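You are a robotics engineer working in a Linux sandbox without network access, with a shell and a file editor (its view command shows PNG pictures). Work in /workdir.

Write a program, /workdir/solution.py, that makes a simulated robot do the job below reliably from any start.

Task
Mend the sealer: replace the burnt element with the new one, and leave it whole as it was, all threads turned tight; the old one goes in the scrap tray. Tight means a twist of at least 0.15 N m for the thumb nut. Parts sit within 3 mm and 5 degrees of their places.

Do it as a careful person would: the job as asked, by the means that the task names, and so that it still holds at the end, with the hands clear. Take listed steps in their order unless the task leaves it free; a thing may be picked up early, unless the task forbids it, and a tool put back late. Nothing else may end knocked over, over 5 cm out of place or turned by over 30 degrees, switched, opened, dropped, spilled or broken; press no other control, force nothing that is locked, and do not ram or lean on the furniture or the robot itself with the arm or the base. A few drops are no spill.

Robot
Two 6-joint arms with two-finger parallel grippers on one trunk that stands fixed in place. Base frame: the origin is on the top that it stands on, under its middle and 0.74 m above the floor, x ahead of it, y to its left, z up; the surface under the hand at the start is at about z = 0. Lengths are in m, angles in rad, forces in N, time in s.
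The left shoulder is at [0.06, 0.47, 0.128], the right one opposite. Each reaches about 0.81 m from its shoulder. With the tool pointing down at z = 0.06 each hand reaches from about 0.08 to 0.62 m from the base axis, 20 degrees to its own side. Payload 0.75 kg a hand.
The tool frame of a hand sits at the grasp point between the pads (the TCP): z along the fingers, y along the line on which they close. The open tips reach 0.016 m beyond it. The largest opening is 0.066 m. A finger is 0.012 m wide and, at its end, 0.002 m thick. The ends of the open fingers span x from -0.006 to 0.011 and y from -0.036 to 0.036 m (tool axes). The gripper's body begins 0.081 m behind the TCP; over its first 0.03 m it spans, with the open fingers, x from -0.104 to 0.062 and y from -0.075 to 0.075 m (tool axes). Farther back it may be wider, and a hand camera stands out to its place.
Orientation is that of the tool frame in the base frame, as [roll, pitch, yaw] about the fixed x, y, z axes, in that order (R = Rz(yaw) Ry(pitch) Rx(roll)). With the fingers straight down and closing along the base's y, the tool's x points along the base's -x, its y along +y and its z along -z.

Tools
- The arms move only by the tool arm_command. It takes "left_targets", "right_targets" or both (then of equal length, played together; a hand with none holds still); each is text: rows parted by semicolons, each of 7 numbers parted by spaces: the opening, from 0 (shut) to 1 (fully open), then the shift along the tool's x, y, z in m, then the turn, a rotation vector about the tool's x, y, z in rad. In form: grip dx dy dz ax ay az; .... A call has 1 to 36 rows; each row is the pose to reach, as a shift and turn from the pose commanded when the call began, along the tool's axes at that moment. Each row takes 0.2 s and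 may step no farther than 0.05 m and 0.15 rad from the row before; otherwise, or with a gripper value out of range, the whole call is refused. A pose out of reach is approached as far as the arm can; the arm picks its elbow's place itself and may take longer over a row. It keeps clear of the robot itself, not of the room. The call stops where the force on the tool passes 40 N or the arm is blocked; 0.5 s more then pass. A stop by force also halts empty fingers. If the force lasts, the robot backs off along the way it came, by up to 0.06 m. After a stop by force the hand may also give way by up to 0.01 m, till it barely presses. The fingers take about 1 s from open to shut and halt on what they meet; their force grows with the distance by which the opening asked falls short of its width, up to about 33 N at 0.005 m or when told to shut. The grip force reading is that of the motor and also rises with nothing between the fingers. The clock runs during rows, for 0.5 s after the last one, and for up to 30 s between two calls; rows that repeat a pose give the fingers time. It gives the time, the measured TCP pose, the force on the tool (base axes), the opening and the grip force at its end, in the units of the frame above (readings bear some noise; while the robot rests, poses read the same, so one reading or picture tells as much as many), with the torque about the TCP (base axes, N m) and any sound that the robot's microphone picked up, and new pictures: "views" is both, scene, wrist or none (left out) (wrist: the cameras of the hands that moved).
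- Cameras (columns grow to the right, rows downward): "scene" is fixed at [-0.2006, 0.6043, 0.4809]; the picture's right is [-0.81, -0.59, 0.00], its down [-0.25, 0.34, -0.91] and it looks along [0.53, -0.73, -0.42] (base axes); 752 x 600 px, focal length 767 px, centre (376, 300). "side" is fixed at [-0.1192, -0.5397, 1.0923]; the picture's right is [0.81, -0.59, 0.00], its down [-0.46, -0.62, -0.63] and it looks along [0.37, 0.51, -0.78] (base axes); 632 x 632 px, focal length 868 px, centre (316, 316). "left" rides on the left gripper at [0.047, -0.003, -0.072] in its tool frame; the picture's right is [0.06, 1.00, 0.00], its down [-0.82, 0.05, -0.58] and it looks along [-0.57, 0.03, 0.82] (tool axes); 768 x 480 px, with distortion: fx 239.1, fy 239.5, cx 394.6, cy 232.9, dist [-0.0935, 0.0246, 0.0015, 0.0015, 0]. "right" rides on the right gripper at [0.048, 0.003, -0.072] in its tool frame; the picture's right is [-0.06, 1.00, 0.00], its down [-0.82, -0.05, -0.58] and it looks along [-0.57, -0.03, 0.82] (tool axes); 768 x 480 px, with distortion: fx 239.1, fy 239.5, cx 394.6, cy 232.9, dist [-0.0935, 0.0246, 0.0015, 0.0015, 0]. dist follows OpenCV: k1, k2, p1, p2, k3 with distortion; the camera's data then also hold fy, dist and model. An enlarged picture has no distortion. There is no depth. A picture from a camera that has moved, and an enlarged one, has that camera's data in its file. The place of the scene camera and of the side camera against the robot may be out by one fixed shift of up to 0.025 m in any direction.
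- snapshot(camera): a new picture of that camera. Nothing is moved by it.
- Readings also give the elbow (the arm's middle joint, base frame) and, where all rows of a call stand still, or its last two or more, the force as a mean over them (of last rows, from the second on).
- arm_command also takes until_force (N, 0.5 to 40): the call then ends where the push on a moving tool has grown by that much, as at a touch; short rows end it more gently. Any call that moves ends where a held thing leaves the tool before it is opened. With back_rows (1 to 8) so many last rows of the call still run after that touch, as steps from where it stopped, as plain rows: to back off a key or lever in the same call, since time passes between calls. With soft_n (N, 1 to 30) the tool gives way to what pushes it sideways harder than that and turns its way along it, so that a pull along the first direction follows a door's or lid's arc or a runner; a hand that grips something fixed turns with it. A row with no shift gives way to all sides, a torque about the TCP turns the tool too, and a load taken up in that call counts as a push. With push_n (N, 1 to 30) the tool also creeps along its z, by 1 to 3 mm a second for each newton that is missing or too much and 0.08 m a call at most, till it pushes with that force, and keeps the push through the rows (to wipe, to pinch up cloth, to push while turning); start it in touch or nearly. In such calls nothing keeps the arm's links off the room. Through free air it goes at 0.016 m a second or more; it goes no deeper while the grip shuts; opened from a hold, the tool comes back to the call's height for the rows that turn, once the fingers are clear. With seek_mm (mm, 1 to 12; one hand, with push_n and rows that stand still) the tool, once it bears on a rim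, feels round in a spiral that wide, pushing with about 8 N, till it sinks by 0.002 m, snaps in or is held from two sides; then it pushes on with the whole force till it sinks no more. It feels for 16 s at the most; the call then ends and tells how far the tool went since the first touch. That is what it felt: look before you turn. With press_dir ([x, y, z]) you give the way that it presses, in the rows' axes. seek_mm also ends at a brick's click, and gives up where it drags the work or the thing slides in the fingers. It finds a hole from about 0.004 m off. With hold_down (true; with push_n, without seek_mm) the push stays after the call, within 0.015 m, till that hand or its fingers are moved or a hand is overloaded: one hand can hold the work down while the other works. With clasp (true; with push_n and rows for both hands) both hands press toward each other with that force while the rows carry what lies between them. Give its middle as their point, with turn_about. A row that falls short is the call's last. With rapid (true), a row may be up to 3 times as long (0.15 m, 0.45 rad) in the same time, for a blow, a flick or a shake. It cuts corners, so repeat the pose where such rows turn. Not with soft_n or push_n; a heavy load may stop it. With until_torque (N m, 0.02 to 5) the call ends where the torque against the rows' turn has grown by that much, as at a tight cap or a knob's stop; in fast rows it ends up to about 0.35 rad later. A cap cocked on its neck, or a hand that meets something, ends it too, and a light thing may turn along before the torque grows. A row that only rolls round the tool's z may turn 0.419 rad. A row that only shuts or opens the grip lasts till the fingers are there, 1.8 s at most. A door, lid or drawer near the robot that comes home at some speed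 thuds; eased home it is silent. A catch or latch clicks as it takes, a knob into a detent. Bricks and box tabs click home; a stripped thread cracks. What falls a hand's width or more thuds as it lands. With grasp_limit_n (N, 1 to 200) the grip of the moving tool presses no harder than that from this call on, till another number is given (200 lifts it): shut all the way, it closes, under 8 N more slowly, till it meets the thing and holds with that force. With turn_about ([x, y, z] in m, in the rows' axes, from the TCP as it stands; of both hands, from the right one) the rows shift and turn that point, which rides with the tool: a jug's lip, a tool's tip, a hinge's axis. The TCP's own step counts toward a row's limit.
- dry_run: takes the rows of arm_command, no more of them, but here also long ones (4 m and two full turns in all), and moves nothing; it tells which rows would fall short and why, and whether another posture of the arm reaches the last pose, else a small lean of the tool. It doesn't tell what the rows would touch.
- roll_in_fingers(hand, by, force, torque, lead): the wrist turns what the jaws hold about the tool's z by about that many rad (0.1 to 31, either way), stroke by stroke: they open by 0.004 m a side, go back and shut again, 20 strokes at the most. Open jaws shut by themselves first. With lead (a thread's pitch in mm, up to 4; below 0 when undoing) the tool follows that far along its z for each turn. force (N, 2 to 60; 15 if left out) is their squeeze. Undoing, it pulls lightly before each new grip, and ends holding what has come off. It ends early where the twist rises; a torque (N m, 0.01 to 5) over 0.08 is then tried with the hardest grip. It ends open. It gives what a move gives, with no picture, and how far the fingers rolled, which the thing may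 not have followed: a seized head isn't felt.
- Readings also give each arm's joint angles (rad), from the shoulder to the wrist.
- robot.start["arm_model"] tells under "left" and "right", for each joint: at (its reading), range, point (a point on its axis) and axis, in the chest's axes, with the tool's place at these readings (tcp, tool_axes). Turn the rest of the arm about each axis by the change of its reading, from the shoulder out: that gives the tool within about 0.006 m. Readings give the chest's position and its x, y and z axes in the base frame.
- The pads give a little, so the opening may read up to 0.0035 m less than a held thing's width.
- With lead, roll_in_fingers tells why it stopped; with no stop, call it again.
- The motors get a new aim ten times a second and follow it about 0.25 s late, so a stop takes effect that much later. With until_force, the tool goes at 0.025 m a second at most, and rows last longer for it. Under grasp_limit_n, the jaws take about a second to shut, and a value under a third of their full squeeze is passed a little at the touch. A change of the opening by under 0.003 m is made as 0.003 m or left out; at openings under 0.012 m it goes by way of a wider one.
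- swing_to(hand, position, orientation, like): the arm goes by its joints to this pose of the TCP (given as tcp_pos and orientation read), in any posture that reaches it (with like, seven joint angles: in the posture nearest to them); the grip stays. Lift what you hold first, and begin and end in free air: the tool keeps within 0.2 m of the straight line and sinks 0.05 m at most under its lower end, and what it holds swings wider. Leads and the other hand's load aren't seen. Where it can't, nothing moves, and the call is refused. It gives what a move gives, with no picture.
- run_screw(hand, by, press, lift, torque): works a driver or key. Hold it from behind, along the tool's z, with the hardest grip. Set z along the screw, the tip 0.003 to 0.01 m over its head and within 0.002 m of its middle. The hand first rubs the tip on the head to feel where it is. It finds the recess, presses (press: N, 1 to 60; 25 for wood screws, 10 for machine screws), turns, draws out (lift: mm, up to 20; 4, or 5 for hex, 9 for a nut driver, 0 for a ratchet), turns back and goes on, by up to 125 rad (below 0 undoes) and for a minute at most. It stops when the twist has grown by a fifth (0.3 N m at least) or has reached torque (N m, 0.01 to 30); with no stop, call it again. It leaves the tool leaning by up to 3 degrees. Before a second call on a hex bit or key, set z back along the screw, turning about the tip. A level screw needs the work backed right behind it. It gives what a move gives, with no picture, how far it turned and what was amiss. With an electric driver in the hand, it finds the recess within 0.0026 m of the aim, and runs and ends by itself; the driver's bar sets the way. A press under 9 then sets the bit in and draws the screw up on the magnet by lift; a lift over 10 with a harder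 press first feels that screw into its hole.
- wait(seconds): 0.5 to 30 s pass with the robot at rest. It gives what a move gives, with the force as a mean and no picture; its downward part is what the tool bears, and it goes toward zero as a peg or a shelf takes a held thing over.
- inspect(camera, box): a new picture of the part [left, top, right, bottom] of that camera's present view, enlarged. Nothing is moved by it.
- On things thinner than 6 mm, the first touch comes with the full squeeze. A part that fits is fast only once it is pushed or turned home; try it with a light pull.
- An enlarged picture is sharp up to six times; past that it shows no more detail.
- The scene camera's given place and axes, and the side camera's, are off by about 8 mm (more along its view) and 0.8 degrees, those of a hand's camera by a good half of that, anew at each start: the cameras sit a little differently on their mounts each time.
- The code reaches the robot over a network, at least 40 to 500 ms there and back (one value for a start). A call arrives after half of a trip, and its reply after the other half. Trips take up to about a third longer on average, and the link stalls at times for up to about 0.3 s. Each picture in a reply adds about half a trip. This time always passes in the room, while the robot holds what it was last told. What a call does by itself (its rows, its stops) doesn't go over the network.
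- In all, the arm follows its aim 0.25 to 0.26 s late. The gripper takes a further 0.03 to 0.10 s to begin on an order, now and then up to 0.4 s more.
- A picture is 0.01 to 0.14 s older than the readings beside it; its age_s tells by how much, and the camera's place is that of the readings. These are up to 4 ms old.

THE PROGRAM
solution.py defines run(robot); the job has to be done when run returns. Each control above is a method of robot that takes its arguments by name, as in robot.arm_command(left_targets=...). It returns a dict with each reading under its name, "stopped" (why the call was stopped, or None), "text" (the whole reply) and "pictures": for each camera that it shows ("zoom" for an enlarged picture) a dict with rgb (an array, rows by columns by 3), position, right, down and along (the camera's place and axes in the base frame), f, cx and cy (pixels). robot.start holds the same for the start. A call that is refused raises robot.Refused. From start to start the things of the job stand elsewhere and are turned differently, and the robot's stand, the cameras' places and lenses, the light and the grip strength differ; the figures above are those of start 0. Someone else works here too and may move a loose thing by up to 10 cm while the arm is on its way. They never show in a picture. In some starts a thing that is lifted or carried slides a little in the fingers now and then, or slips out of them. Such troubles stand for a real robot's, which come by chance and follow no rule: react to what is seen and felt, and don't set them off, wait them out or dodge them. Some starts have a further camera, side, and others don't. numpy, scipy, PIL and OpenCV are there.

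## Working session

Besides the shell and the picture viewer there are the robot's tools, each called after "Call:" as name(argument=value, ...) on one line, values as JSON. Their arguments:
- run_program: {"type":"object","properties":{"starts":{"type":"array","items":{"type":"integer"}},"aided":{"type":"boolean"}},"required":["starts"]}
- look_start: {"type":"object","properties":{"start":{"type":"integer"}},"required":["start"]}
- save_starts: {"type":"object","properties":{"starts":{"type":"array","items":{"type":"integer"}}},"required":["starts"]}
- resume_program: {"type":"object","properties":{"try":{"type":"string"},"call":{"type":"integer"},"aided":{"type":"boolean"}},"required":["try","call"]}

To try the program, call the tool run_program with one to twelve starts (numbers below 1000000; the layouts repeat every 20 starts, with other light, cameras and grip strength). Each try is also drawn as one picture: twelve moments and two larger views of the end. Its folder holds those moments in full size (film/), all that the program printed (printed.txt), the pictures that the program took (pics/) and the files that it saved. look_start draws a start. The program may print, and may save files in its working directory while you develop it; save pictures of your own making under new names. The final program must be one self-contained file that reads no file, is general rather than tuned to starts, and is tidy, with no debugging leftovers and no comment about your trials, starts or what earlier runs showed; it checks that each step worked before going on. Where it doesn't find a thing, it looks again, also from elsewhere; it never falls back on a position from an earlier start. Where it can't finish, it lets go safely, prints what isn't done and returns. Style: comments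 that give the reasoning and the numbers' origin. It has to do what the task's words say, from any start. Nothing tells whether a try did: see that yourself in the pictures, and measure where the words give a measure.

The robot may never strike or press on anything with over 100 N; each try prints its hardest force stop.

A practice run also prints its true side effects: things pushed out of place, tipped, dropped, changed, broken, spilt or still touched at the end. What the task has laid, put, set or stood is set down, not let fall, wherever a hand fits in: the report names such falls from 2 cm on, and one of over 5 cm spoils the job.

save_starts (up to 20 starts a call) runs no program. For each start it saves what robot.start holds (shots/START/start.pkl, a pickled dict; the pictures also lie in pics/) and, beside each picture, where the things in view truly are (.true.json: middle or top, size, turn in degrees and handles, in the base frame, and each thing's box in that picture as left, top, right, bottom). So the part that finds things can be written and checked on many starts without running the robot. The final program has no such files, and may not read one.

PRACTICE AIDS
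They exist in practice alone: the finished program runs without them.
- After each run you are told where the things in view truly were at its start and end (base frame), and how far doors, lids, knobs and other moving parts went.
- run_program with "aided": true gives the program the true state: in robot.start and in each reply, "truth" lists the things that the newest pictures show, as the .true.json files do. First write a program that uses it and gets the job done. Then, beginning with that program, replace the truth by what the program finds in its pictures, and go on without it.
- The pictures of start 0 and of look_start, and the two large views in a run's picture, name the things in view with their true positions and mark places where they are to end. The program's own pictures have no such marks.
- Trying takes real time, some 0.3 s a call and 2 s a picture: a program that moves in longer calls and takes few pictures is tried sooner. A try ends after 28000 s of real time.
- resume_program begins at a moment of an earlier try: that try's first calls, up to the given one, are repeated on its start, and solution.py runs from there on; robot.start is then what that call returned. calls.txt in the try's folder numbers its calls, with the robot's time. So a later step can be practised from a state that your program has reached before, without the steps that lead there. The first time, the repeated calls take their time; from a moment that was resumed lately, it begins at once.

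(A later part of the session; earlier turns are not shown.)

Call:
run_program(starts=[1802,1824,1847,1871,1893,1914,1935,1958,1979,1983,2010,2036])

```text
start 1802: the program ran to its end; ended at 926 s after 571 calls; force stops 0; side effects: none; picture: runs/108_start1802/film.png
truly, at the start (base frame, m): new element middle [0.41, -0.1, 0.021], turned -89.0 degrees; element cover middle [0.278, -0.065, 0.067], turned -90.0 degrees; thumb nut middle [0.263, 0.005, 0.07], turned -90.0 degrees; thumb nut middle [0.263, -0.135, 0.07], turned -90.0 degrees; burnt element middle [0.297, -0.065, 0.069], turned -90.0 degrees; scrap top [0.327, 0.175, 0.004], turned -90.0 degrees; spare sealer arm middle [0.297, -0.35, 0.25], turned to 125.0 degrees (shut 0.0, open 125.0); spare sealer middle [0.291, -0.09, 0.056], turned -90.0 degrees; scrap tray middle [0.327, 0.175, 0.013], turned -90.0 degrees; element rest middle [0.41, -0.1, 0.008], turned -89.0 degrees; leaflet middle [0.567, -0.13, 0.133], turned -88.0 degrees; bottle cap middle [0.237, 0.405, 0.011], turned 90.0 degrees; refill bottle middle [0.327, 0.465, 0.07], turned -168.0 degrees; refill bottle middle [0.412, 0.465, 0.07], turned -121.0 degrees; bottle cap middle [0.237, 0.465, 0.011], turned 90.0 degrees
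truly, at the end (base frame, m): new element middle [0.296, -0.065, 0.069], turned -90.0 degrees; element cover middle [0.278, -0.064, 0.067], turned -90.0 degrees; thumb nut middle [0.261, 0.005, 0.07], turned -144.0 degrees; thumb nut middle [0.262, -0.135, 0.07], turned -116.0 degrees; burnt element middle [0.332, 0.183, 0.009], turned 0.0 degrees; scrap top [0.327, 0.183, 0.004], turned -90.0 degrees; spare sealer arm middle [0.298, -0.35, 0.25], turned to 125.0 degrees (shut 0.0, open 125.0); spare sealer middle [0.29, -0.09, 0.056], turned -90.0 degrees; bottle cap middle [0.237, 0.405, 0.011], turned 90.0 degrees; scrap tray middle [0.327, 0.183, 0.013], turned -90.0 degrees; refill bottle middle [0.327, 0.465, 0.07], turned -168.0 degrees; bottle cap middle [0.237, 0.465, 0.011], turned 90.0 degrees; element rest middle [0.41, -0.1, 0.008], turned -89.0 degrees; bottle cap middle [0.237, 0.525, 0.011], turned 90.0 degrees; refill bottle middle [0.412, 0.465, 0.07], turned -121.0 degrees; refill bottle middle [0.327, 0.55, 0.07], turned 98.0 degrees
truly, parts that move: spare sealer arm turns from 0 (shut) to 125 (open) degrees: 125 at the start, 125 to 125 on the way, 125 at the end
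The sealer is mended.

start 1824: the program ran to its end; ended at 793 s after 512 calls; force stops 0; side effects: none; picture: runs/108_start1824/film.png
truly, at the start (base frame, m): new element middle [0.418, -0.107, 0.021], turned -97.0 degrees; element cover middle [0.278, -0.065, 0.067], turned -90.0 degrees; thumb nut middle [0.263, 0.005, 0.07], turned -90.0 degrees; thumb nut middle [0.263, -0.135, 0.07], turned -90.0 degrees; burnt element middle [0.297, -0.065, 0.069], turned -90.0 degrees; scrap top [0.327, 0.175, 0.004], turned -90.0 degrees; spare sealer arm middle [0.297, -0.35, 0.25], turned to 125.0 degrees (shut 0.0, open 125.0); scrap tray middle [0.327, 0.175, 0.013], turned -90.0 degrees; spare sealer middle [0.291, -0.09, 0.056], turned -90.0 degrees; element rest middle [0.418, -0.107, 0.008], turned -97.0 degrees; leaflet middle [0.573, -0.133, 0.133], turned -93.0 degrees; bottle cap middle [0.237, 0.405, 0.011], turned 90.0 degrees; refill bottle middle [0.327, 0.465, 0.07], turned -168.0 degrees; refill bottle middle [0.412, 0.465, 0.07], turned -121.0 degrees; bottle cap middle [0.237, 0.465, 0.011], turned 90.0 degrees
truly, at the end (base frame, m): new element middle [0.295, -0.066, 0.069], turned -90.0 degrees; element cover middle [0.278, -0.064, 0.067], turned -89.0 degrees; thumb nut middle [0.261, 0.004, 0.07], turned -148.0 degrees; thumb nut middle [0.262, -0.136, 0.07], turned -148.0 degrees; burnt element middle [0.329, 0.177, 0.009], turned 1.0 degrees; scrap top [0.327, 0.175, 0.004], turned -90.0 degrees; spare sealer arm middle [0.298, -0.35, 0.25], turned to 125.0 degrees (shut 0.0, open 125.0); spare sealer middle [0.29, -0.09, 0.056], turned -89.0 degrees; bottle cap middle [0.237, 0.405, 0.011], turned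 90.0 degrees; scrap tray middle [0.327, 0.175, 0.013], turned -90.0 degrees; refill bottle middle [0.327, 0.465, 0.07], turned -168.0 degrees; bottle cap middle [0.237, 0.465, 0.011], turned 90.0 degrees; element rest middle [0.418, -0.107, 0.008], turned -97.0 degrees; bottle cap middle [0.237, 0.525, 0.011], turned 90.0 degrees; refill bottle middle [0.412, 0.465, 0.07], turned -121.0 degrees; refill bottle middle [0.327, 0.55, 0.07], turned 98.0 degrees
truly, parts that move: spare sealer arm turns from 0 (shut) to 125 (open) degrees: 125 at the start, 125 to 125 on the way, 125 at the end
The sealer is mended.

start 1847: the program ran to its end; ended at 1017 s after 593 calls; force stops 0; side effects: none; picture: runs/108_start1847/film.png
truly, at the start (base frame, m): new element middle [0.465, -0.102, 0.021], turned -89.0 degrees; element cover middle [0.278, -0.065, 0.067], turned -90.0 degrees; thumb nut middle [0.263, 0.005, 0.07], turned -90.0 degrees; thumb nut middle [0.263, -0.135, 0.07], turned -90.0 degrees; burnt element middle [0.297, -0.065, 0.069], turned -90.0 degrees; scrap top [0.327, 0.175, 0.004], turned -90.0 degrees; spare sealer arm middle [0.297, -0.35, 0.25], turned to 125.0 degrees (shut 0.0, open 125.0); scrap tray middle [0.327, 0.175, 0.013], turned -90.0 degrees; spare sealer middle [0.291, -0.09, 0.056], turned -90.0 degrees; element rest middle [0.465, -0.102, 0.008], turned -89.0 degrees; leaflet middle [0.648, 0.002, 0.133], turned -91.0 degrees; bottle cap middle [0.237, 0.405, 0.011], turned 90.0 degrees; refill bottle middle [0.327, 0.465, 0.07], turned -168.0 degrees; refill bottle middle [0.412, 0.465, 0.07], turned -121.0 degrees
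truly, at the end (base frame, m): new element middle [0.295, -0.066, 0.069], turned -89.0 degrees; element cover middle [0.277, -0.065, 0.067], turned -90.0 degrees; thumb nut middle [0.261, 0.005, 0.07], turned -138.0 degrees; thumb nut middle [0.262, -0.135, 0.07], turned -149.0 degrees; burnt element middle [0.329, 0.176, 0.009], turned 0.0 degrees; scrap top [0.327, 0.175, 0.004], turned -90.0 degrees; spare sealer arm middle [0.298, -0.35, 0.25], turned to 125.0 degrees (shut 0.0, open 125.0); spare sealer middle [0.29, -0.09, 0.056], turned -90.0 degrees; bottle cap middle [0.237, 0.405, 0.011], turned 90.0 degrees; scrap tray middle [0.327, 0.175, 0.013], turned -90.0 degrees; refill bottle middle [0.327, 0.465, 0.07], turned -168.0 degrees; bottle cap middle [0.237, 0.465, 0.011], turned 90.0 degrees; bottle cap middle [0.237, 0.525, 0.011], turned 90.0 degrees; refill bottle middle [0.412, 0.465, 0.07], turned -121.0 degrees; refill bottle middle [0.327, 0.55, 0.07], turned 98.0 degrees; element rest middle [0.465, -0.102, 0.008], turned -89.0 degrees
truly, parts that move: spare sealer arm turns from 0 (shut) to 125 (open) degrees: 125 at the start, 125 to 125 on the way, 125 at the end
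Could not take off the cover: the right hand was stopped in row 6 (right hand): the held thing left the tool; the commanded pose is now the measured one.
The sealer is mended.

start 1871: the program ran to its end; ended at 884 s after 556 calls; force stops 0; side effects: none; picture: runs/108_start1871/film.png
truly, at the start (base frame, m): new element middle [0.384, 0.044, 0.021], turned -94.0 degrees; element cover middle [0.278, -0.015, 0.067], turned -90.0 degrees; thumb nut middle [0.263, 0.055, 0.07], turned -90.0 degrees; thumb nut middle [0.263, -0.085, 0.07], turned -90.0 degrees; burnt element middle [0.297, -0.015, 0.069], turned -90.0 degrees; scrap top [0.327, 0.225, 0.004], turned -90.0 degrees; spare sealer arm middle [0.297, -0.3, 0.25], turned to 125.0 degrees (shut 0.0, open 125.0); spare sealer middle [0.291, -0.04, 0.056], turned -90.0 degrees; scrap tray middle [0.327, 0.225, 0.013], turned -90.0 degrees; element rest middle [0.384, 0.044, 0.008], turned -94.0 degrees; leaflet middle [0.629, -0.072, 0.133], turned -86.0 degrees; bottle cap middle [0.237, 0.455, 0.011], turned 90.0 degrees; refill bottle middle [0.327, 0.515, 0.07], turned -168.0 degrees; refill bottle middle [0.412, 0.515, 0.07], turned -121.0 degrees; bottle cap middle [0.237, 0.515, 0.011], turned 90.0 degrees
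truly, at the end (base frame, m): new element middle [0.295, -0.015, 0.069], turned -89.0 degrees; element cover middle [0.277, -0.015, 0.067], turned -89.0 degrees; thumb nut middle [0.26, 0.054, 0.07], turned -21.0 degrees; thumb nut middle [0.262, -0.086, 0.07], turned -117.0 degrees; burnt element middle [0.326, 0.217, 0.009], turned 0.0 degrees; scrap top [0.327, 0.217, 0.004], turned -90.0 degrees; spare sealer arm middle [0.298, -0.3, 0.25], turned to 125.0 degrees (shut 0.0, open 125.0); spare sealer middle [0.289, -0.04, 0.056], turned -89.0 degrees; bottle cap middle [0.237, 0.455, 0.011], turned 90.0 degrees; scrap tray middle [0.327, 0.217, 0.013], turned -90.0 degrees; bottle cap middle [0.237, 0.515, 0.011], turned 90.0 degrees; refill bottle middle [0.327, 0.515, 0.07], turned -168.0 degrees; bottle cap middle [0.237, 0.575, 0.011], turned 90.0 degrees; refill bottle middle [0.412, 0.515, 0.07], turned -121.0 degrees; refill bottle middle [0.327, 0.6, 0.07], turned 98.0 degrees; element rest middle [0.384, 0.044, 0.008], turned -94.0 degrees
truly, parts that move: spare sealer arm turns from 0 (shut) to 125 (open) degrees: 125 at the start, 125 to 125 on the way, 125 at the end
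The sealer is mended.

start 1893: the program ran to its end; ended at 907 s after 564 calls; force stops 0; side effects: none; picture: runs/108_start1893/film.png
truly, at the start (base frame, m): new element middle [0.426, -0.037, 0.021], turned -71.0 degrees; element cover middle [0.278, -0.065, 0.067], turned -90.0 degrees; thumb nut middle [0.263, 0.005, 0.07], turned -90.0 degrees; thumb nut middle [0.263, -0.135, 0.07], turned -90.0 degrees; burnt element middle [0.297, -0.065, 0.069], turned -90.0 degrees; scrap top [0.327, 0.175, 0.004], turned -90.0 degrees; spare sealer arm middle [0.297, -0.35, 0.25], turned to 125.0 degrees (shut 0.0, open 125.0); scrap tray middle [0.327, 0.175, 0.013], turned -90.0 degrees; spare sealer middle [0.291, -0.09, 0.056], turned -90.0 degrees; element rest middle [0.426, -0.037, 0.008], turned -71.0 degrees; bottle cap middle [0.237, 0.405, 0.011], turned 90.0 degrees; leaflet middle [0.623, -0.126, 0.133], turned -93.0 degrees; refill bottle middle [0.327, 0.465, 0.07], turned -168.0 degrees; refill bottle middle [0.412, 0.465, 0.07], turned -121.0 degrees; bottle cap middle [0.237, 0.465, 0.011], turned 90.0 degrees; refill bottle middle [0.327, 0.55, 0.07], turned 98.0 degrees
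truly, at the end (base frame, m): new element middle [0.295, -0.065, 0.069], turned -89.0 degrees; element cover middle [0.277, -0.065, 0.067], turned -89.0 degrees; thumb nut middle [0.26, 0.004, 0.07], turned -137.0 degrees; thumb nut middle [0.262, -0.136, 0.07], turned -148.0 degrees; burnt element middle [0.328, 0.175, 0.009], turned 0.0 degrees; scrap top [0.327, 0.175, 0.004], turned -90.0 degrees; spare sealer arm middle [0.298, -0.35, 0.25], turned to 125.0 degrees (shut 0.0, open 125.0); spare sealer middle [0.289, -0.091, 0.056], turned -89.0 degrees; bottle cap middle [0.237, 0.405, 0.011], turned 90.0 degrees; scrap tray middle [0.327, 0.175, 0.013], turned -90.0 degrees; bottle cap middle [0.237, 0.465, 0.011], turned 90.0 degrees; refill bottle middle [0.327, 0.465, 0.07], turned -168.0 degrees; bottle cap middle [0.237, 0.525, 0.011], turned 90.0 degrees; refill bottle middle [0.412, 0.465, 0.07], turned -121.0 degrees; refill bottle middle [0.327, 0.55, 0.07], turned 98.0 degrees; element rest middle [0.426, -0.037, 0.008], turned -71.0 degrees
truly, parts that move: spare sealer arm turns from 0 (shut) to 125 (open) degrees: 125 at the start, 125 to 125 on the way, 125 at the end
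The sealer is mended.

start 1914: the program ran to its end; ended at 835 s after 519 calls; force stops 0; side effects: none; picture: runs/108_start1914/film.png
truly, at the start (base frame, m): new element middle [0.387, -0.095, 0.021], turned -96.0 degrees; element cover middle [0.278, -0.015, 0.067], turned -90.0 degrees; thumb nut middle [0.263, 0.055, 0.07], turned -90.0 degrees; thumb nut middle [0.263, -0.085, 0.07], turned -90.0 degrees; burnt element middle [0.297, -0.015, 0.069], turned -90.0 degrees; scrap top [0.327, 0.225, 0.004], turned -90.0 degrees; spare sealer arm middle [0.297, -0.3, 0.25], turned to 125.0 degrees (shut 0.0, open 125.0); spare sealer middle [0.291, -0.04, 0.056], turned -90.0 degrees; scrap tray middle [0.327, 0.225, 0.013], turned -90.0 degrees; element rest middle [0.387, -0.095, 0.008], turned -96.0 degrees; leaflet middle [0.602, -0.028, 0.133], turned -99.0 degrees; bottle cap middle [0.237, 0.455, 0.011], turned 90.0 degrees; refill bottle middle [0.327, 0.515, 0.07], turned -168.0 degrees; refill bottle middle [0.412, 0.515, 0.07], turned -121.0 degrees
truly, at the end (base frame, m): new element middle [0.296, -0.016, 0.069], turned -89.0 degrees; element cover middle [0.278, -0.014, 0.067], turned -90.0 degrees; thumb nut middle [0.262, 0.055, 0.07], turned 6.0 degrees; thumb nut middle [0.262, -0.085, 0.07], turned -130.0 degrees; burnt element middle [0.328, 0.233, 0.009], turned 0.0 degrees; scrap top [0.327, 0.232, 0.004], turned -90.0 degrees; spare sealer arm middle [0.298, -0.3, 0.25], turned to 125.0 degrees (shut 0.0, open 125.0); spare sealer middle [0.29, -0.04, 0.056], turned -90.0 degrees; bottle cap middle [0.237, 0.455, 0.011], turned 90.0 degrees; scrap tray middle [0.327, 0.232, 0.013], turned -90.0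 degrees; refill bottle middle [0.327, 0.515, 0.07], turned -168.0 degrees; bottle cap middle [0.237, 0.515, 0.011], turned 90.0 degrees; element rest middle [0.387, -0.095, 0.008], turned -96.0 degrees; bottle cap middle [0.237, 0.575, 0.011], turned 90.0 degrees; refill bottle middle [0.412, 0.515, 0.07], turned -121.0 degrees; refill bottle middle [0.327, 0.6, 0.07], turned 98.0 degrees
truly, parts that move: spare sealer arm turns from 0 (shut) to 125 (open) degrees: 125 at the start, 125 to 125 on the way, 125 at the end
The sealer is mended.

start 1935: the program ran to its end; ended at 867 s after 537 calls; force stops 0; side effects: none; picture: runs/108_start1935/film.png
truly, at the start (base frame, m): new element middle [0.458, -0.044, 0.021], turned -91.0 degrees; element cover middle [0.278, -0.065, 0.067], turned -90.0 degrees; thumb nut middle [0.263, 0.005, 0.07], turned -90.0 degrees; thumb nut middle [0.263, -0.135, 0.07], turned -90.0 degrees; scrap top [0.327, 0.175, 0.004], turned -90.0 degrees; spare sealer arm middle [0.297, -0.35, 0.25], turned to 125.0 degrees (shut 0.0, open 125.0); scrap tray middle [0.327, 0.175, 0.013], turned -90.0 degrees; spare sealer middle [0.291, -0.09, 0.056], turned -90.0 degrees; element rest middle [0.458, -0.044, 0.008], turned -91.0 degrees; leaflet middle [0.623, -0.223, 0.133], turned -90.0 degrees; bottle cap middle [0.237, 0.405, 0.011], turned 90.0 degrees; refill bottle middle [0.327, 0.465, 0.07], turned -168.0 degrees; refill bottle middle [0.412, 0.465, 0.07], turned -121.0 degrees; bottle cap middle [0.237, 0.465, 0.011], turned 90.0 degrees
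truly, at the end (base frame, m): new element middle [0.297, -0.065, 0.069], turned -90.0 degrees; element cover middle [0.279, -0.064, 0.067], turned -90.0 degrees; thumb nut middle [0.262, 0.005, 0.07], turned -174.0 degrees; thumb nut middle [0.263, -0.135, 0.07], turned -151.0 degrees; burnt element middle [0.328, 0.177, 0.009], turned 0.0 degrees; scrap top [0.327, 0.175, 0.004], turned -90.0 degrees; spare sealer arm middle [0.297, -0.35, 0.25], turned to 125.0 degrees (shut 0.0, open 125.0); spare sealer middle [0.291, -0.09, 0.056], turned -90.0 degrees; bottle cap middle [0.237, 0.405, 0.011], turned 90.0 degrees; scrap tray middle [0.327, 0.175, 0.013], turned -90.0 degrees; refill bottle middle [0.327, 0.465, 0.07], turned -168.0 degrees; bottle cap middle [0.237, 0.465, 0.011], turned 90.0 degrees; bottle cap middle [0.237, 0.525, 0.011], turned 90.0 degrees; refill bottle middle [0.412, 0.465, 0.07], turned -121.0 degrees; refill bottle middle [0.327, 0.55, 0.07], turned 98.0 degrees; bottle cap middle [0.237, 0.585, 0.011], turned 90.0 degrees
truly, parts that move: spare sealer arm turns from 0 (shut) to 125 (open) degrees: 125 at the start, 125 to 125 on the way, 125 at the end
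The sealer is mended.

start 1958: the program ran to its end; ended at 1083 s after 569 calls; force stops 0; side effects: none; picture: runs/108_start1958/film.png
truly, at the start (base frame, m): new element middle [0.439, -0.163, 0.021], turned -117.0 degrees; element cover middle [0.278, -0.065, 0.067], turned -90.0 degrees; thumb nut middle [0.263, 0.005, 0.07], turned -90.0 degrees; thumb nut middle [0.263, -0.135, 0.07], turned -90.0 degrees; burnt element middle [0.297, -0.065, 0.069], turned -90.0 degrees; scrap top [0.327, 0.175, 0.004], turned -90.0 degrees; spare sealer arm middle [0.297, -0.35, 0.25], turned to 125.0 degrees (shut 0.0, open 125.0); spare sealer middle [0.291, -0.09, 0.056], turned -90.0 degrees; scrap tray middle [0.327, 0.175, 0.013], turned -90.0 degrees; element rest middle [0.439, -0.163, 0.008], turned -117.0 degrees; leaflet middle [0.63, -0.029, 0.133], turned -86.0 degrees; bottle cap middle [0.237, 0.405, 0.011], turned 90.0 degrees; refill bottle middle [0.327, 0.465, 0.07], turned -168.0 degrees; refill bottle middle [0.412, 0.465, 0.07], turned -121.0 degrees; bottle cap middle [0.237, 0.465, 0.011], turned 90.0 degrees
truly, at the end (base frame, m): new element middle [0.298, -0.064, 0.069], turned -90.0 degrees; element cover middle [0.279, -0.064, 0.067], turned -90.0 degrees; thumb nut middle [0.263, 0.005, 0.07], turned 13.0 degrees; thumb nut middle [0.263, -0.135, 0.07], turned 52.0 degrees; burnt element middle [0.328, 0.178, 0.009], turned -1.0 degrees; scrap top [0.327, 0.179, 0.004], turned -91.0 degrees; spare sealer arm middle [0.297, -0.35, 0.25], turned to 125.0 degrees (shut 0.0, open 125.0); spare sealer middle [0.291, -0.09, 0.056], turned -90.0 degrees; bottle cap middle [0.237, 0.405, 0.011], turned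 90.0 degrees; scrap tray middle [0.327, 0.179, 0.013], turned -91.0 degrees; refill bottle middle [0.327, 0.465, 0.07], turned -168.0 degrees; bottle cap middle [0.237, 0.465, 0.011], turned 90.0 degrees; bottle cap middle [0.237, 0.525, 0.011], turned 90.0 degrees; refill bottle middle [0.412, 0.465, 0.07], turned -121.0 degrees; element rest middle [0.439, -0.163, 0.008], turned -117.0 degrees; refill bottle middle [0.327, 0.55, 0.07], turned 98.0 degrees
truly, parts that move: spare sealer arm turns from 0 (shut) to 125 (open) degrees: 125 at the start, 125 to 125 on the way, 125 at the end
Could not screw the thumb nut at the hinge back on: the thumb nut at the hinge is not where it was.
The sealer is mended.

start 1979: the program ran to its end; ended at 1025 s after 559 calls; force stops 0; side effects: none; picture: runs/108_start1979/film.png
truly, at the start (base frame, m): new element middle [0.396, -0.136, 0.021], turned -76.0 degrees; element cover middle [0.278, -0.065, 0.067], turned -90.0 degrees; thumb nut middle [0.263, 0.005, 0.07], turned -90.0 degrees; thumb nut middle [0.263, -0.135, 0.07], turned -90.0 degrees; scrap top [0.327, 0.175, 0.004], turned -90.0 degrees; spare sealer arm middle [0.297, -0.35, 0.25], turned to 125.0 degrees (shut 0.0, open 125.0); scrap tray middle [0.327, 0.175, 0.013], turned -90.0 degrees; spare sealer middle [0.291, -0.09, 0.056], turned -90.0 degrees; element rest middle [0.396, -0.136, 0.008], turned -76.0 degrees; leaflet middle [0.589, -0.226, 0.133], turned -89.0 degrees; bottle cap middle [0.237, 0.405, 0.011], turned 90.0 degrees; refill bottle middle [0.327, 0.465, 0.07], turned -168.0 degrees; refill bottle middle [0.412, 0.465, 0.07], turned -121.0 degrees
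truly, at the end (base frame, m): new element middle [0.296, -0.066, 0.069], turned -90.0 degrees; element cover middle [0.279, -0.064, 0.067], turned -90.0 degrees; thumb nut middle [0.263, 0.005, 0.07], turned -79.0 degrees; thumb nut middle [0.263, -0.135, 0.07], turned -148.0 degrees; burnt element middle [0.328, 0.174, 0.009], turned 0.0 degrees; scrap top [0.327, 0.175, 0.004], turned -90.0 degrees; spare sealer arm middle [0.297, -0.35, 0.25], turned to 125.0 degrees (shut 0.0, open 125.0); spare sealer middle [0.291, -0.09, 0.056], turned -90.0 degrees; bottle cap middle [0.237, 0.405, 0.011], turned 90.0 degrees; scrap tray middle [0.327, 0.175, 0.013], turned -90.0 degrees; refill bottle middle [0.327, 0.465, 0.07], turned -168.0 degrees; bottle cap middle [0.237, 0.465, 0.011], turned 90.0 degrees; element rest middle [0.396, -0.136, 0.008], turned -76.0 degrees; bottle cap middle [0.237, 0.525, 0.011], turned 90.0 degrees; refill bottle middle [0.412, 0.465, 0.07], turned -121.0 degrees; refill bottle middle [0.327, 0.55, 0.07], turned 98.0 degrees
truly, parts that move: spare sealer arm turns from 0 (shut) to 125 (open) degrees: 125 at the start, 125 to 125 on the way, 125 at the end
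Could not screw the thumb nut at the front back on: the thumb nut at the front is not where it was.
The sealer is mended.

start 1983: the program ran to its end; ended at 1213 s after 653 calls; force stops 0; side effects: none; picture: runs/108_start1983/film.png
truly, at the start (base frame, m): new element middle [0.408, -0.016, 0.021], turned -95.0 degrees; element cover middle [0.278, -0.065, 0.067], turned -90.0 degrees; thumb nut middle [0.263, 0.005, 0.07], turned -90.0 degrees; thumb nut middle [0.263, -0.135, 0.07], turned -90.0 degrees; burnt element middle [0.297, -0.065, 0.069], turned -90.0 degrees; scrap top [0.327, 0.175, 0.004], turned -90.0 degrees; spare sealer arm middle [0.297, -0.35, 0.25], turned to 125.0 degrees (shut 0.0, open 125.0); spare sealer middle [0.291, -0.09, 0.056], turned -90.0 degrees; scrap tray middle [0.327, 0.175, 0.013], turned -90.0 degrees; element rest middle [0.408, -0.016, 0.008], turned -95.0 degrees; leaflet middle [0.587, -0.172, 0.133], turned -89.0 degrees; bottle cap middle [0.237, 0.405, 0.011], turned 90.0 degrees; refill bottle middle [0.327, 0.465, 0.07], turned -168.0 degrees; refill bottle middle [0.412, 0.465, 0.07], turned -121.0 degrees; bottle cap middle [0.237, 0.465, 0.011], turned 90.0 degrees
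truly, at the end (base frame, m): new element middle [0.297, -0.065, 0.069], turned -90.0 degrees; element cover middle [0.279, -0.064, 0.067], turned -90.0 degrees; thumb nut middle [0.263, 0.005, 0.07], turned 104.0 degrees; thumb nut middle [0.263, -0.135, 0.07], turned -133.0 degrees; burnt element middle [0.329, 0.176, 0.009], turned 1.0 degrees; scrap top [0.327, 0.175, 0.004], turned -90.0 degrees; spare sealer arm middle [0.297, -0.35, 0.25], turned to 125.0 degrees (shut 0.0, open 125.0); spare sealer middle [0.291, -0.09, 0.056], turned -90.0 degrees; bottle cap middle [0.237, 0.405, 0.011], turned 90.0 degrees; scrap tray middle [0.327, 0.175, 0.013], turned -90.0 degrees; refill bottle middle [0.327, 0.465, 0.07], turned -168.0 degrees; bottle cap middle [0.237, 0.465, 0.011], turned 90.0 degrees; refill bottle middle [0.412, 0.465, 0.07], turned -121.0 degrees; bottle cap middle [0.237, 0.525, 0.011], turned 90.0 degrees; refill bottle middle [0.327, 0.55, 0.07], turned 98.0 degrees; element rest middle [0.408, -0.016, 0.008], turned -95.0 degrees
truly, parts that move: spare sealer arm turns from 0 (shut) to 125 (open) degrees: 125 at the start, 125 to 125 on the way, 125 at the end
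Could not take off the cover: the right hand was stopped in row 1 (right hand): the held thing left the tool; the commanded pose is now the measured one.
Could not screw the thumb nut at the front back on: the thumb nut at the front is not where it was.
The sealer is mended.

start 2010: the program ran to its end; ended at 899 s after 505 calls; force stops 0; side effects: none; picture: runs/108_start2010/film.png
truly, at the start (base frame, m): new element middle [0.423, -0.024, 0.021], turned -77.0 degrees; element cover middle [0.278, -0.065, 0.067], turned -90.0 degrees; thumb nut middle [0.263, 0.005, 0.07], turned -90.0 degrees; thumb nut middle [0.263, -0.135, 0.07], turned -90.0 degrees; burnt element middle [0.297, -0.065, 0.069], turned -90.0 degrees; scrap top [0.327, 0.175, 0.004], turned -90.0 degrees; spare sealer arm middle [0.297, -0.35, 0.25], turned to 125.0 degrees (shut 0.0, open 125.0); spare sealer middle [0.291, -0.09, 0.056], turned -90.0 degrees; scrap tray middle [0.327, 0.175, 0.013], turned -90.0 degrees; element rest middle [0.423, -0.024, 0.008], turned -77.0 degrees; leaflet middle [0.577, -0.009, 0.133], turned -90.0 degrees; bottle cap middle [0.237, 0.405, 0.011], turned 90.0 degrees; refill bottle middle [0.327, 0.465, 0.07], turned -168.0 degrees; refill bottle middle [0.412, 0.465, 0.07], turned -121.0 degrees; bottle cap middle [0.237, 0.465, 0.011], turned 90.0 degrees
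truly, at the end (base frame, m): new element middle [0.297, -0.065, 0.069], turned -90.0 degrees; element cover middle [0.279, -0.064, 0.067], turned -90.0 degrees; thumb nut middle [0.262, 0.005, 0.07], turned -119.0 degrees; thumb nut middle [0.263, -0.135, 0.07], turned -125.0 degrees; burnt element middle [0.325, 0.174, 0.009], turned 0.0 degrees; scrap top [0.327, 0.172, 0.004], turned -89.0 degrees; spare sealer arm middle [0.297, -0.35, 0.25], turned to 125.0 degrees (shut 0.0, open 125.0); spare sealer middle [0.291, -0.09, 0.056], turned -90.0 degrees; bottle cap middle [0.237, 0.405, 0.011], turned 90.0 degrees; scrap tray middle [0.327, 0.172, 0.013], turned -89.0 degrees; refill bottle middle [0.327, 0.465, 0.07], turned -168.0 degrees; bottle cap middle [0.237, 0.465, 0.011], turned 90.0 degrees; refill bottle middle [0.412, 0.465, 0.07], turned -121.0 degrees; bottle cap middle [0.237, 0.525, 0.011], turned 90.0 degrees; refill bottle middle [0.327, 0.55, 0.07], turned 98.0 degrees; element rest middle [0.423, -0.024, 0.008], turned -77.0 degrees
truly, parts that move: spare sealer arm turns from 0 (shut) to 125 (open) degrees: 125 at the start, 125 to 125 on the way, 125 at the end
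The sealer is mended.

start 2036: the program ran to its end; ended at 971 s after 545 calls; force stops 0; side effects: none; picture: runs/108_start2036/film.png
truly, at the start (base frame, m): new element middle [0.422, -0.157, 0.021], turned -106.0 degrees; element cover middle [0.278, -0.065, 0.067], turned -90.0 degrees; thumb nut middle [0.263, 0.005, 0.07], turned -90.0 degrees; thumb nut middle [0.263, -0.135, 0.07], turned -90.0 degrees; burnt element middle [0.297, -0.065, 0.069], turned -90.0 degrees; scrap top [0.327, 0.175, 0.004], turned -90.0 degrees; spare sealer arm middle [0.297, -0.35, 0.25], turned to 125.0 degrees (shut 0.0, open 125.0); scrap tray middle [0.327, 0.175, 0.013], turned -90.0 degrees; spare sealer middle [0.291, -0.09, 0.056], turned -90.0 degrees; element rest middle [0.422, -0.157, 0.008], turned -106.0 degrees; leaflet middle [0.627, -0.027, 0.133], turned -94.0 degrees; bottle cap middle [0.237, 0.405, 0.011], turned 90.0 degrees; refill bottle middle [0.327, 0.465, 0.07], turned -168.0 degrees; refill bottle middle [0.412, 0.465, 0.07], turned -121.0 degrees
truly, at the end (base frame, m): new element middle [0.297, -0.065, 0.069], turned -90.0 degrees; element cover middle [0.279, -0.064, 0.067], turned -90.0 degrees; thumb nut middle [0.262, 0.005, 0.07], turned -55.0 degrees; thumb nut middle [0.263, -0.135, 0.07], turned -125.0 degrees; burnt element middle [0.329, 0.168, 0.009], turned 0.0 degrees; scrap top [0.327, 0.167, 0.004], turned -89.0 degrees; spare sealer arm middle [0.297, -0.35, 0.25], turned to 125.0 degrees (shut 0.0, open 125.0); spare sealer middle [0.291, -0.09, 0.056], turned -90.0 degrees; bottle cap middle [0.237, 0.405, 0.011], turned 90.0 degrees; scrap tray middle [0.327, 0.167, 0.013], turned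 -89.0 degrees; refill bottle middle [0.327, 0.465, 0.07], turned -168.0 degrees; bottle cap middle [0.237, 0.465, 0.011], turned 90.0 degrees; element rest middle [0.422, -0.156, 0.008], turned -106.0 degrees; bottle cap middle [0.237, 0.525, 0.011], turned 90.0 degrees; refill bottle middle [0.412, 0.465, 0.07], turned -121.0 degrees; refill bottle middle [0.327, 0.55, 0.07], turned 98.0 degrees
truly, parts that move: spare sealer arm turns from 0 (shut) to 125 (open) degrees: 125 at the start, 125 to 125 on the way, 125 at the end
The sealer is mended.
```

View /workdir/runs/108_start1983/film.png

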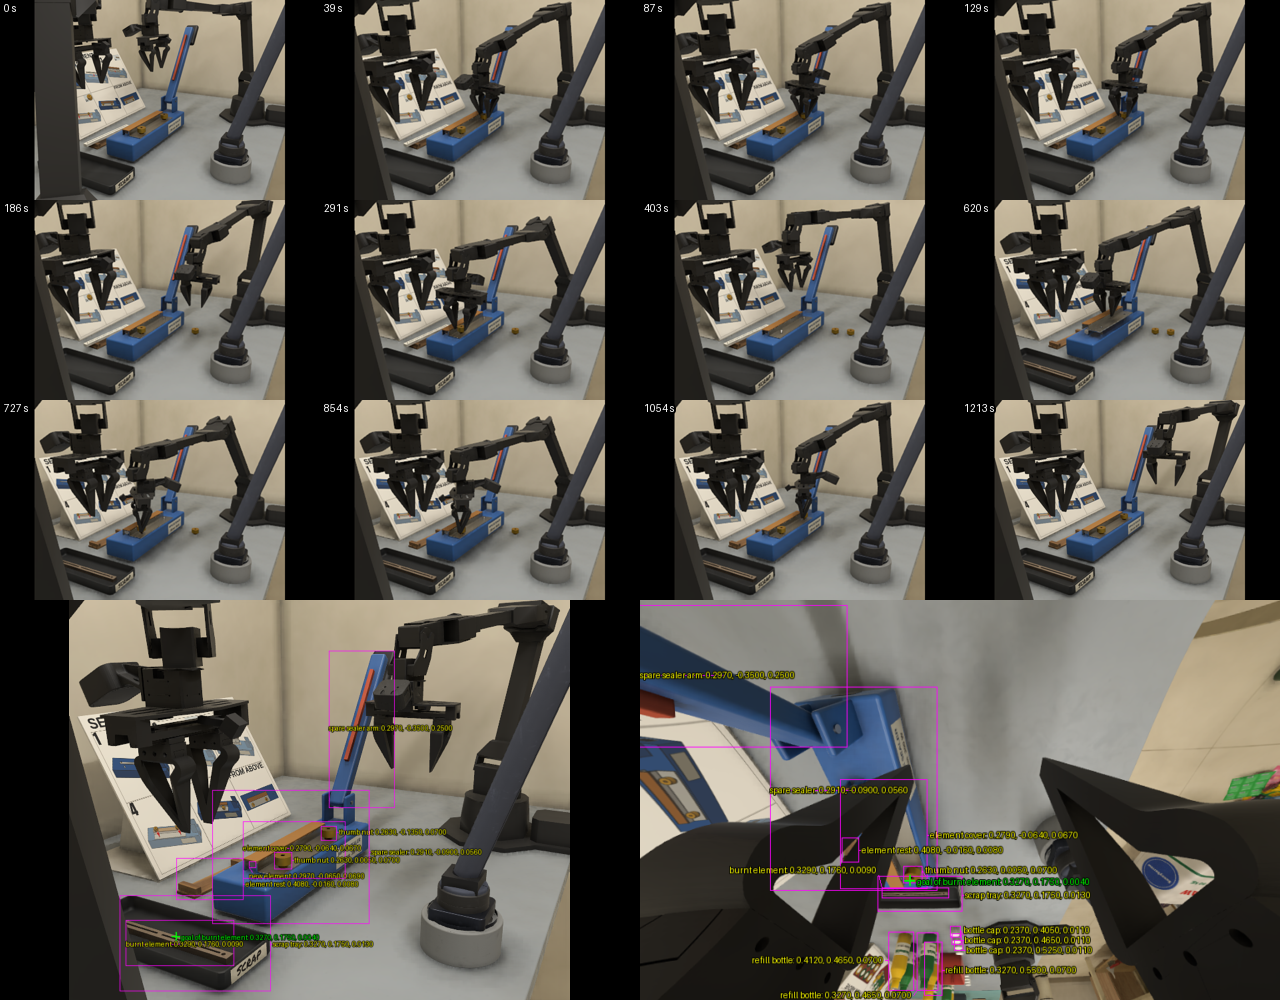

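View /workdir/runs/108_start1847/film.png

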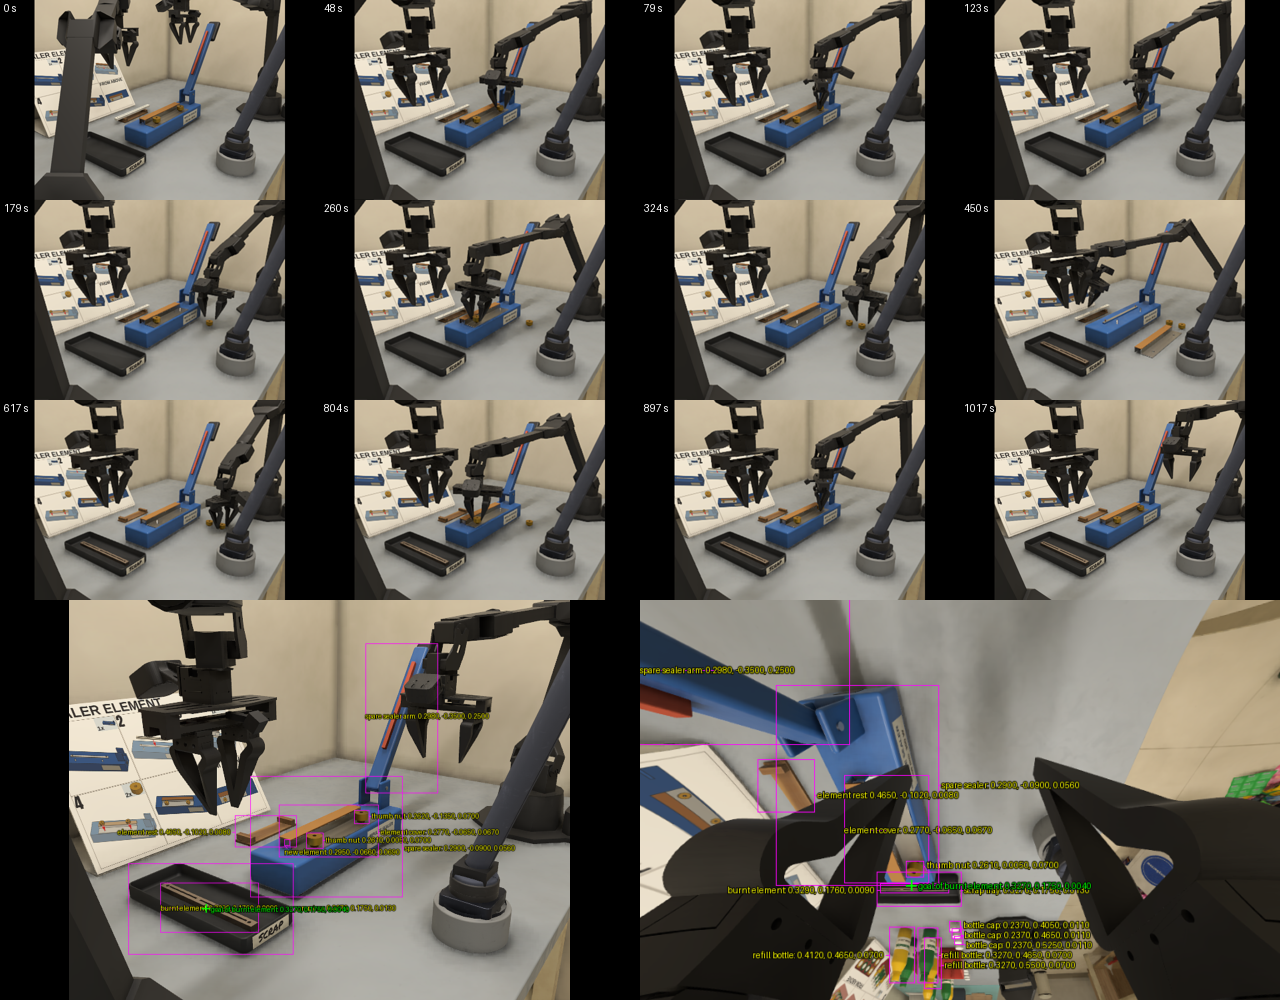

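```bash
cd /workdir; cmp solution.py solution_108.py && echo same; grep -nEi "truth|pickle|open\(|imwrite|DEV|debug|trial|earlier run|start [0-9]|run [0-9]|aided|practice|TODO" solution.py; sed -n 1,60p solution.py; grep -nE "^\s*(import|from) " solution.py; grep -n "print(" solution.py
```

```text
same
374:    """A covariance from standard deviations; each is one number or three."""
"""Mend the sealer: thumb nuts and cover off, the burnt element into the scrap tray, the new element onto
its pins, the cover back, and the nuts tight again.

The holes leave about a millimetre of play, while the arms' readings are off by up to a centimetre. So the
hands steer by their own cameras: the edges of the sealer and of each part are fitted to every picture, and
all poses are kept in the sealer's frame. Each step ends by looking at what it did, and can be begun again
from wherever a slipped or moved part has left things.
"""

import itertools
from collections import namedtuple
from functools import partial

import cv2
import numpy as np
from scipy.ndimage import gaussian_filter1d
from scipy.spatial import ConvexHull
from scipy.spatial.transform import Rotation

MM = 0.001
DEG = np.pi / 180
X, Y, Z = np.eye(3)


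class Setback(Exception):
    """A step did not work; it may when it is tried again."""


# ---------------------------------------------------------------------------------------------
# Poses (4 x 4 matrices)
# ---------------------------------------------------------------------------------------------

def rot(vector):
    return Rotation.from_rotvec(vector).as_matrix()


def rotvec(matrix):
    return Rotation.from_matrix(matrix).as_rotvec()


def pose(place=(0, 0, 0), axes=np.eye(3)):
    result = np.eye(4)
    result[:3, :3] = axes
    result[:3, 3] = place
    return result


def squared_up(axes):
    """The rotation nearest to three rounded axes, given as rows."""
    u, _, v = np.linalg.svd(np.array(axes, float).T)
    return u @ v


def inv(t):
    return pose(-t[:3, :3].T @ t[:3, 3], t[:3, :3].T)


def apply(t, points):
    return np.asarray(points, float) @ t[:3, :3].T + t[:3, 3]

7:from wherever a slipped or moved part has left things.
10:import itertools
11:from collections import namedtuple
12:from functools import partial
14:import cv2
15:import numpy as np
16:from scipy.ndimage import gaussian_filter1d
17:from scipy.spatial import ConvexHull
18:from scipy.spatial.transform import Rotation
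2064:                    print(f'While stopping: {trouble}.')
2081:                print(f'Could not {what}: {trouble}.')
2084:            print('Not done:', '; '.join(what for what, _ in steps[number:]) + '.')
2086:    print('The sealer is mended.')
```

```bash
cd /workdir && grep -nE "TIGHT|idle_twists|def twist" solution.py; ls runs/108_start1958; tail -n 12 runs/108_start1958/calls.txt | cut -c1-200; sed -n '/def screw_on/,/^    def [a-z_]*(self.*\n/p' solution.py | head -90
```

```text
71:def twist(a, b):
667:        self.idle_twists = []  # what the wrist's own friction reads as, rolling clockwise
966:            self.idle_twists.append(self.twist)
1355:TIGHT = 0.25       # N m: the 0.15 asked for, and three times the scatter of the reading
1932:        idle, firm = np.median(hand.idle_twists), 0
1939:                    firm += hand.twist - idle > TIGHT
calls.txt
film
film.png
pics
printed.txt
solution.py
558 1061.7 s arm_command
559 1063.2 s arm_command
560 1064.7 s arm_command
561 1066.1 s arm_command
562 1067.6 s arm_command
563 1069.1 s arm_command
564 1070.3 s arm_command
565 1072.4 s arm_command
566 1077.7 s arm_command
567 1078.1 s snapshot
568 1078.9 s snapshot
569 1083.2 s arm_command
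```

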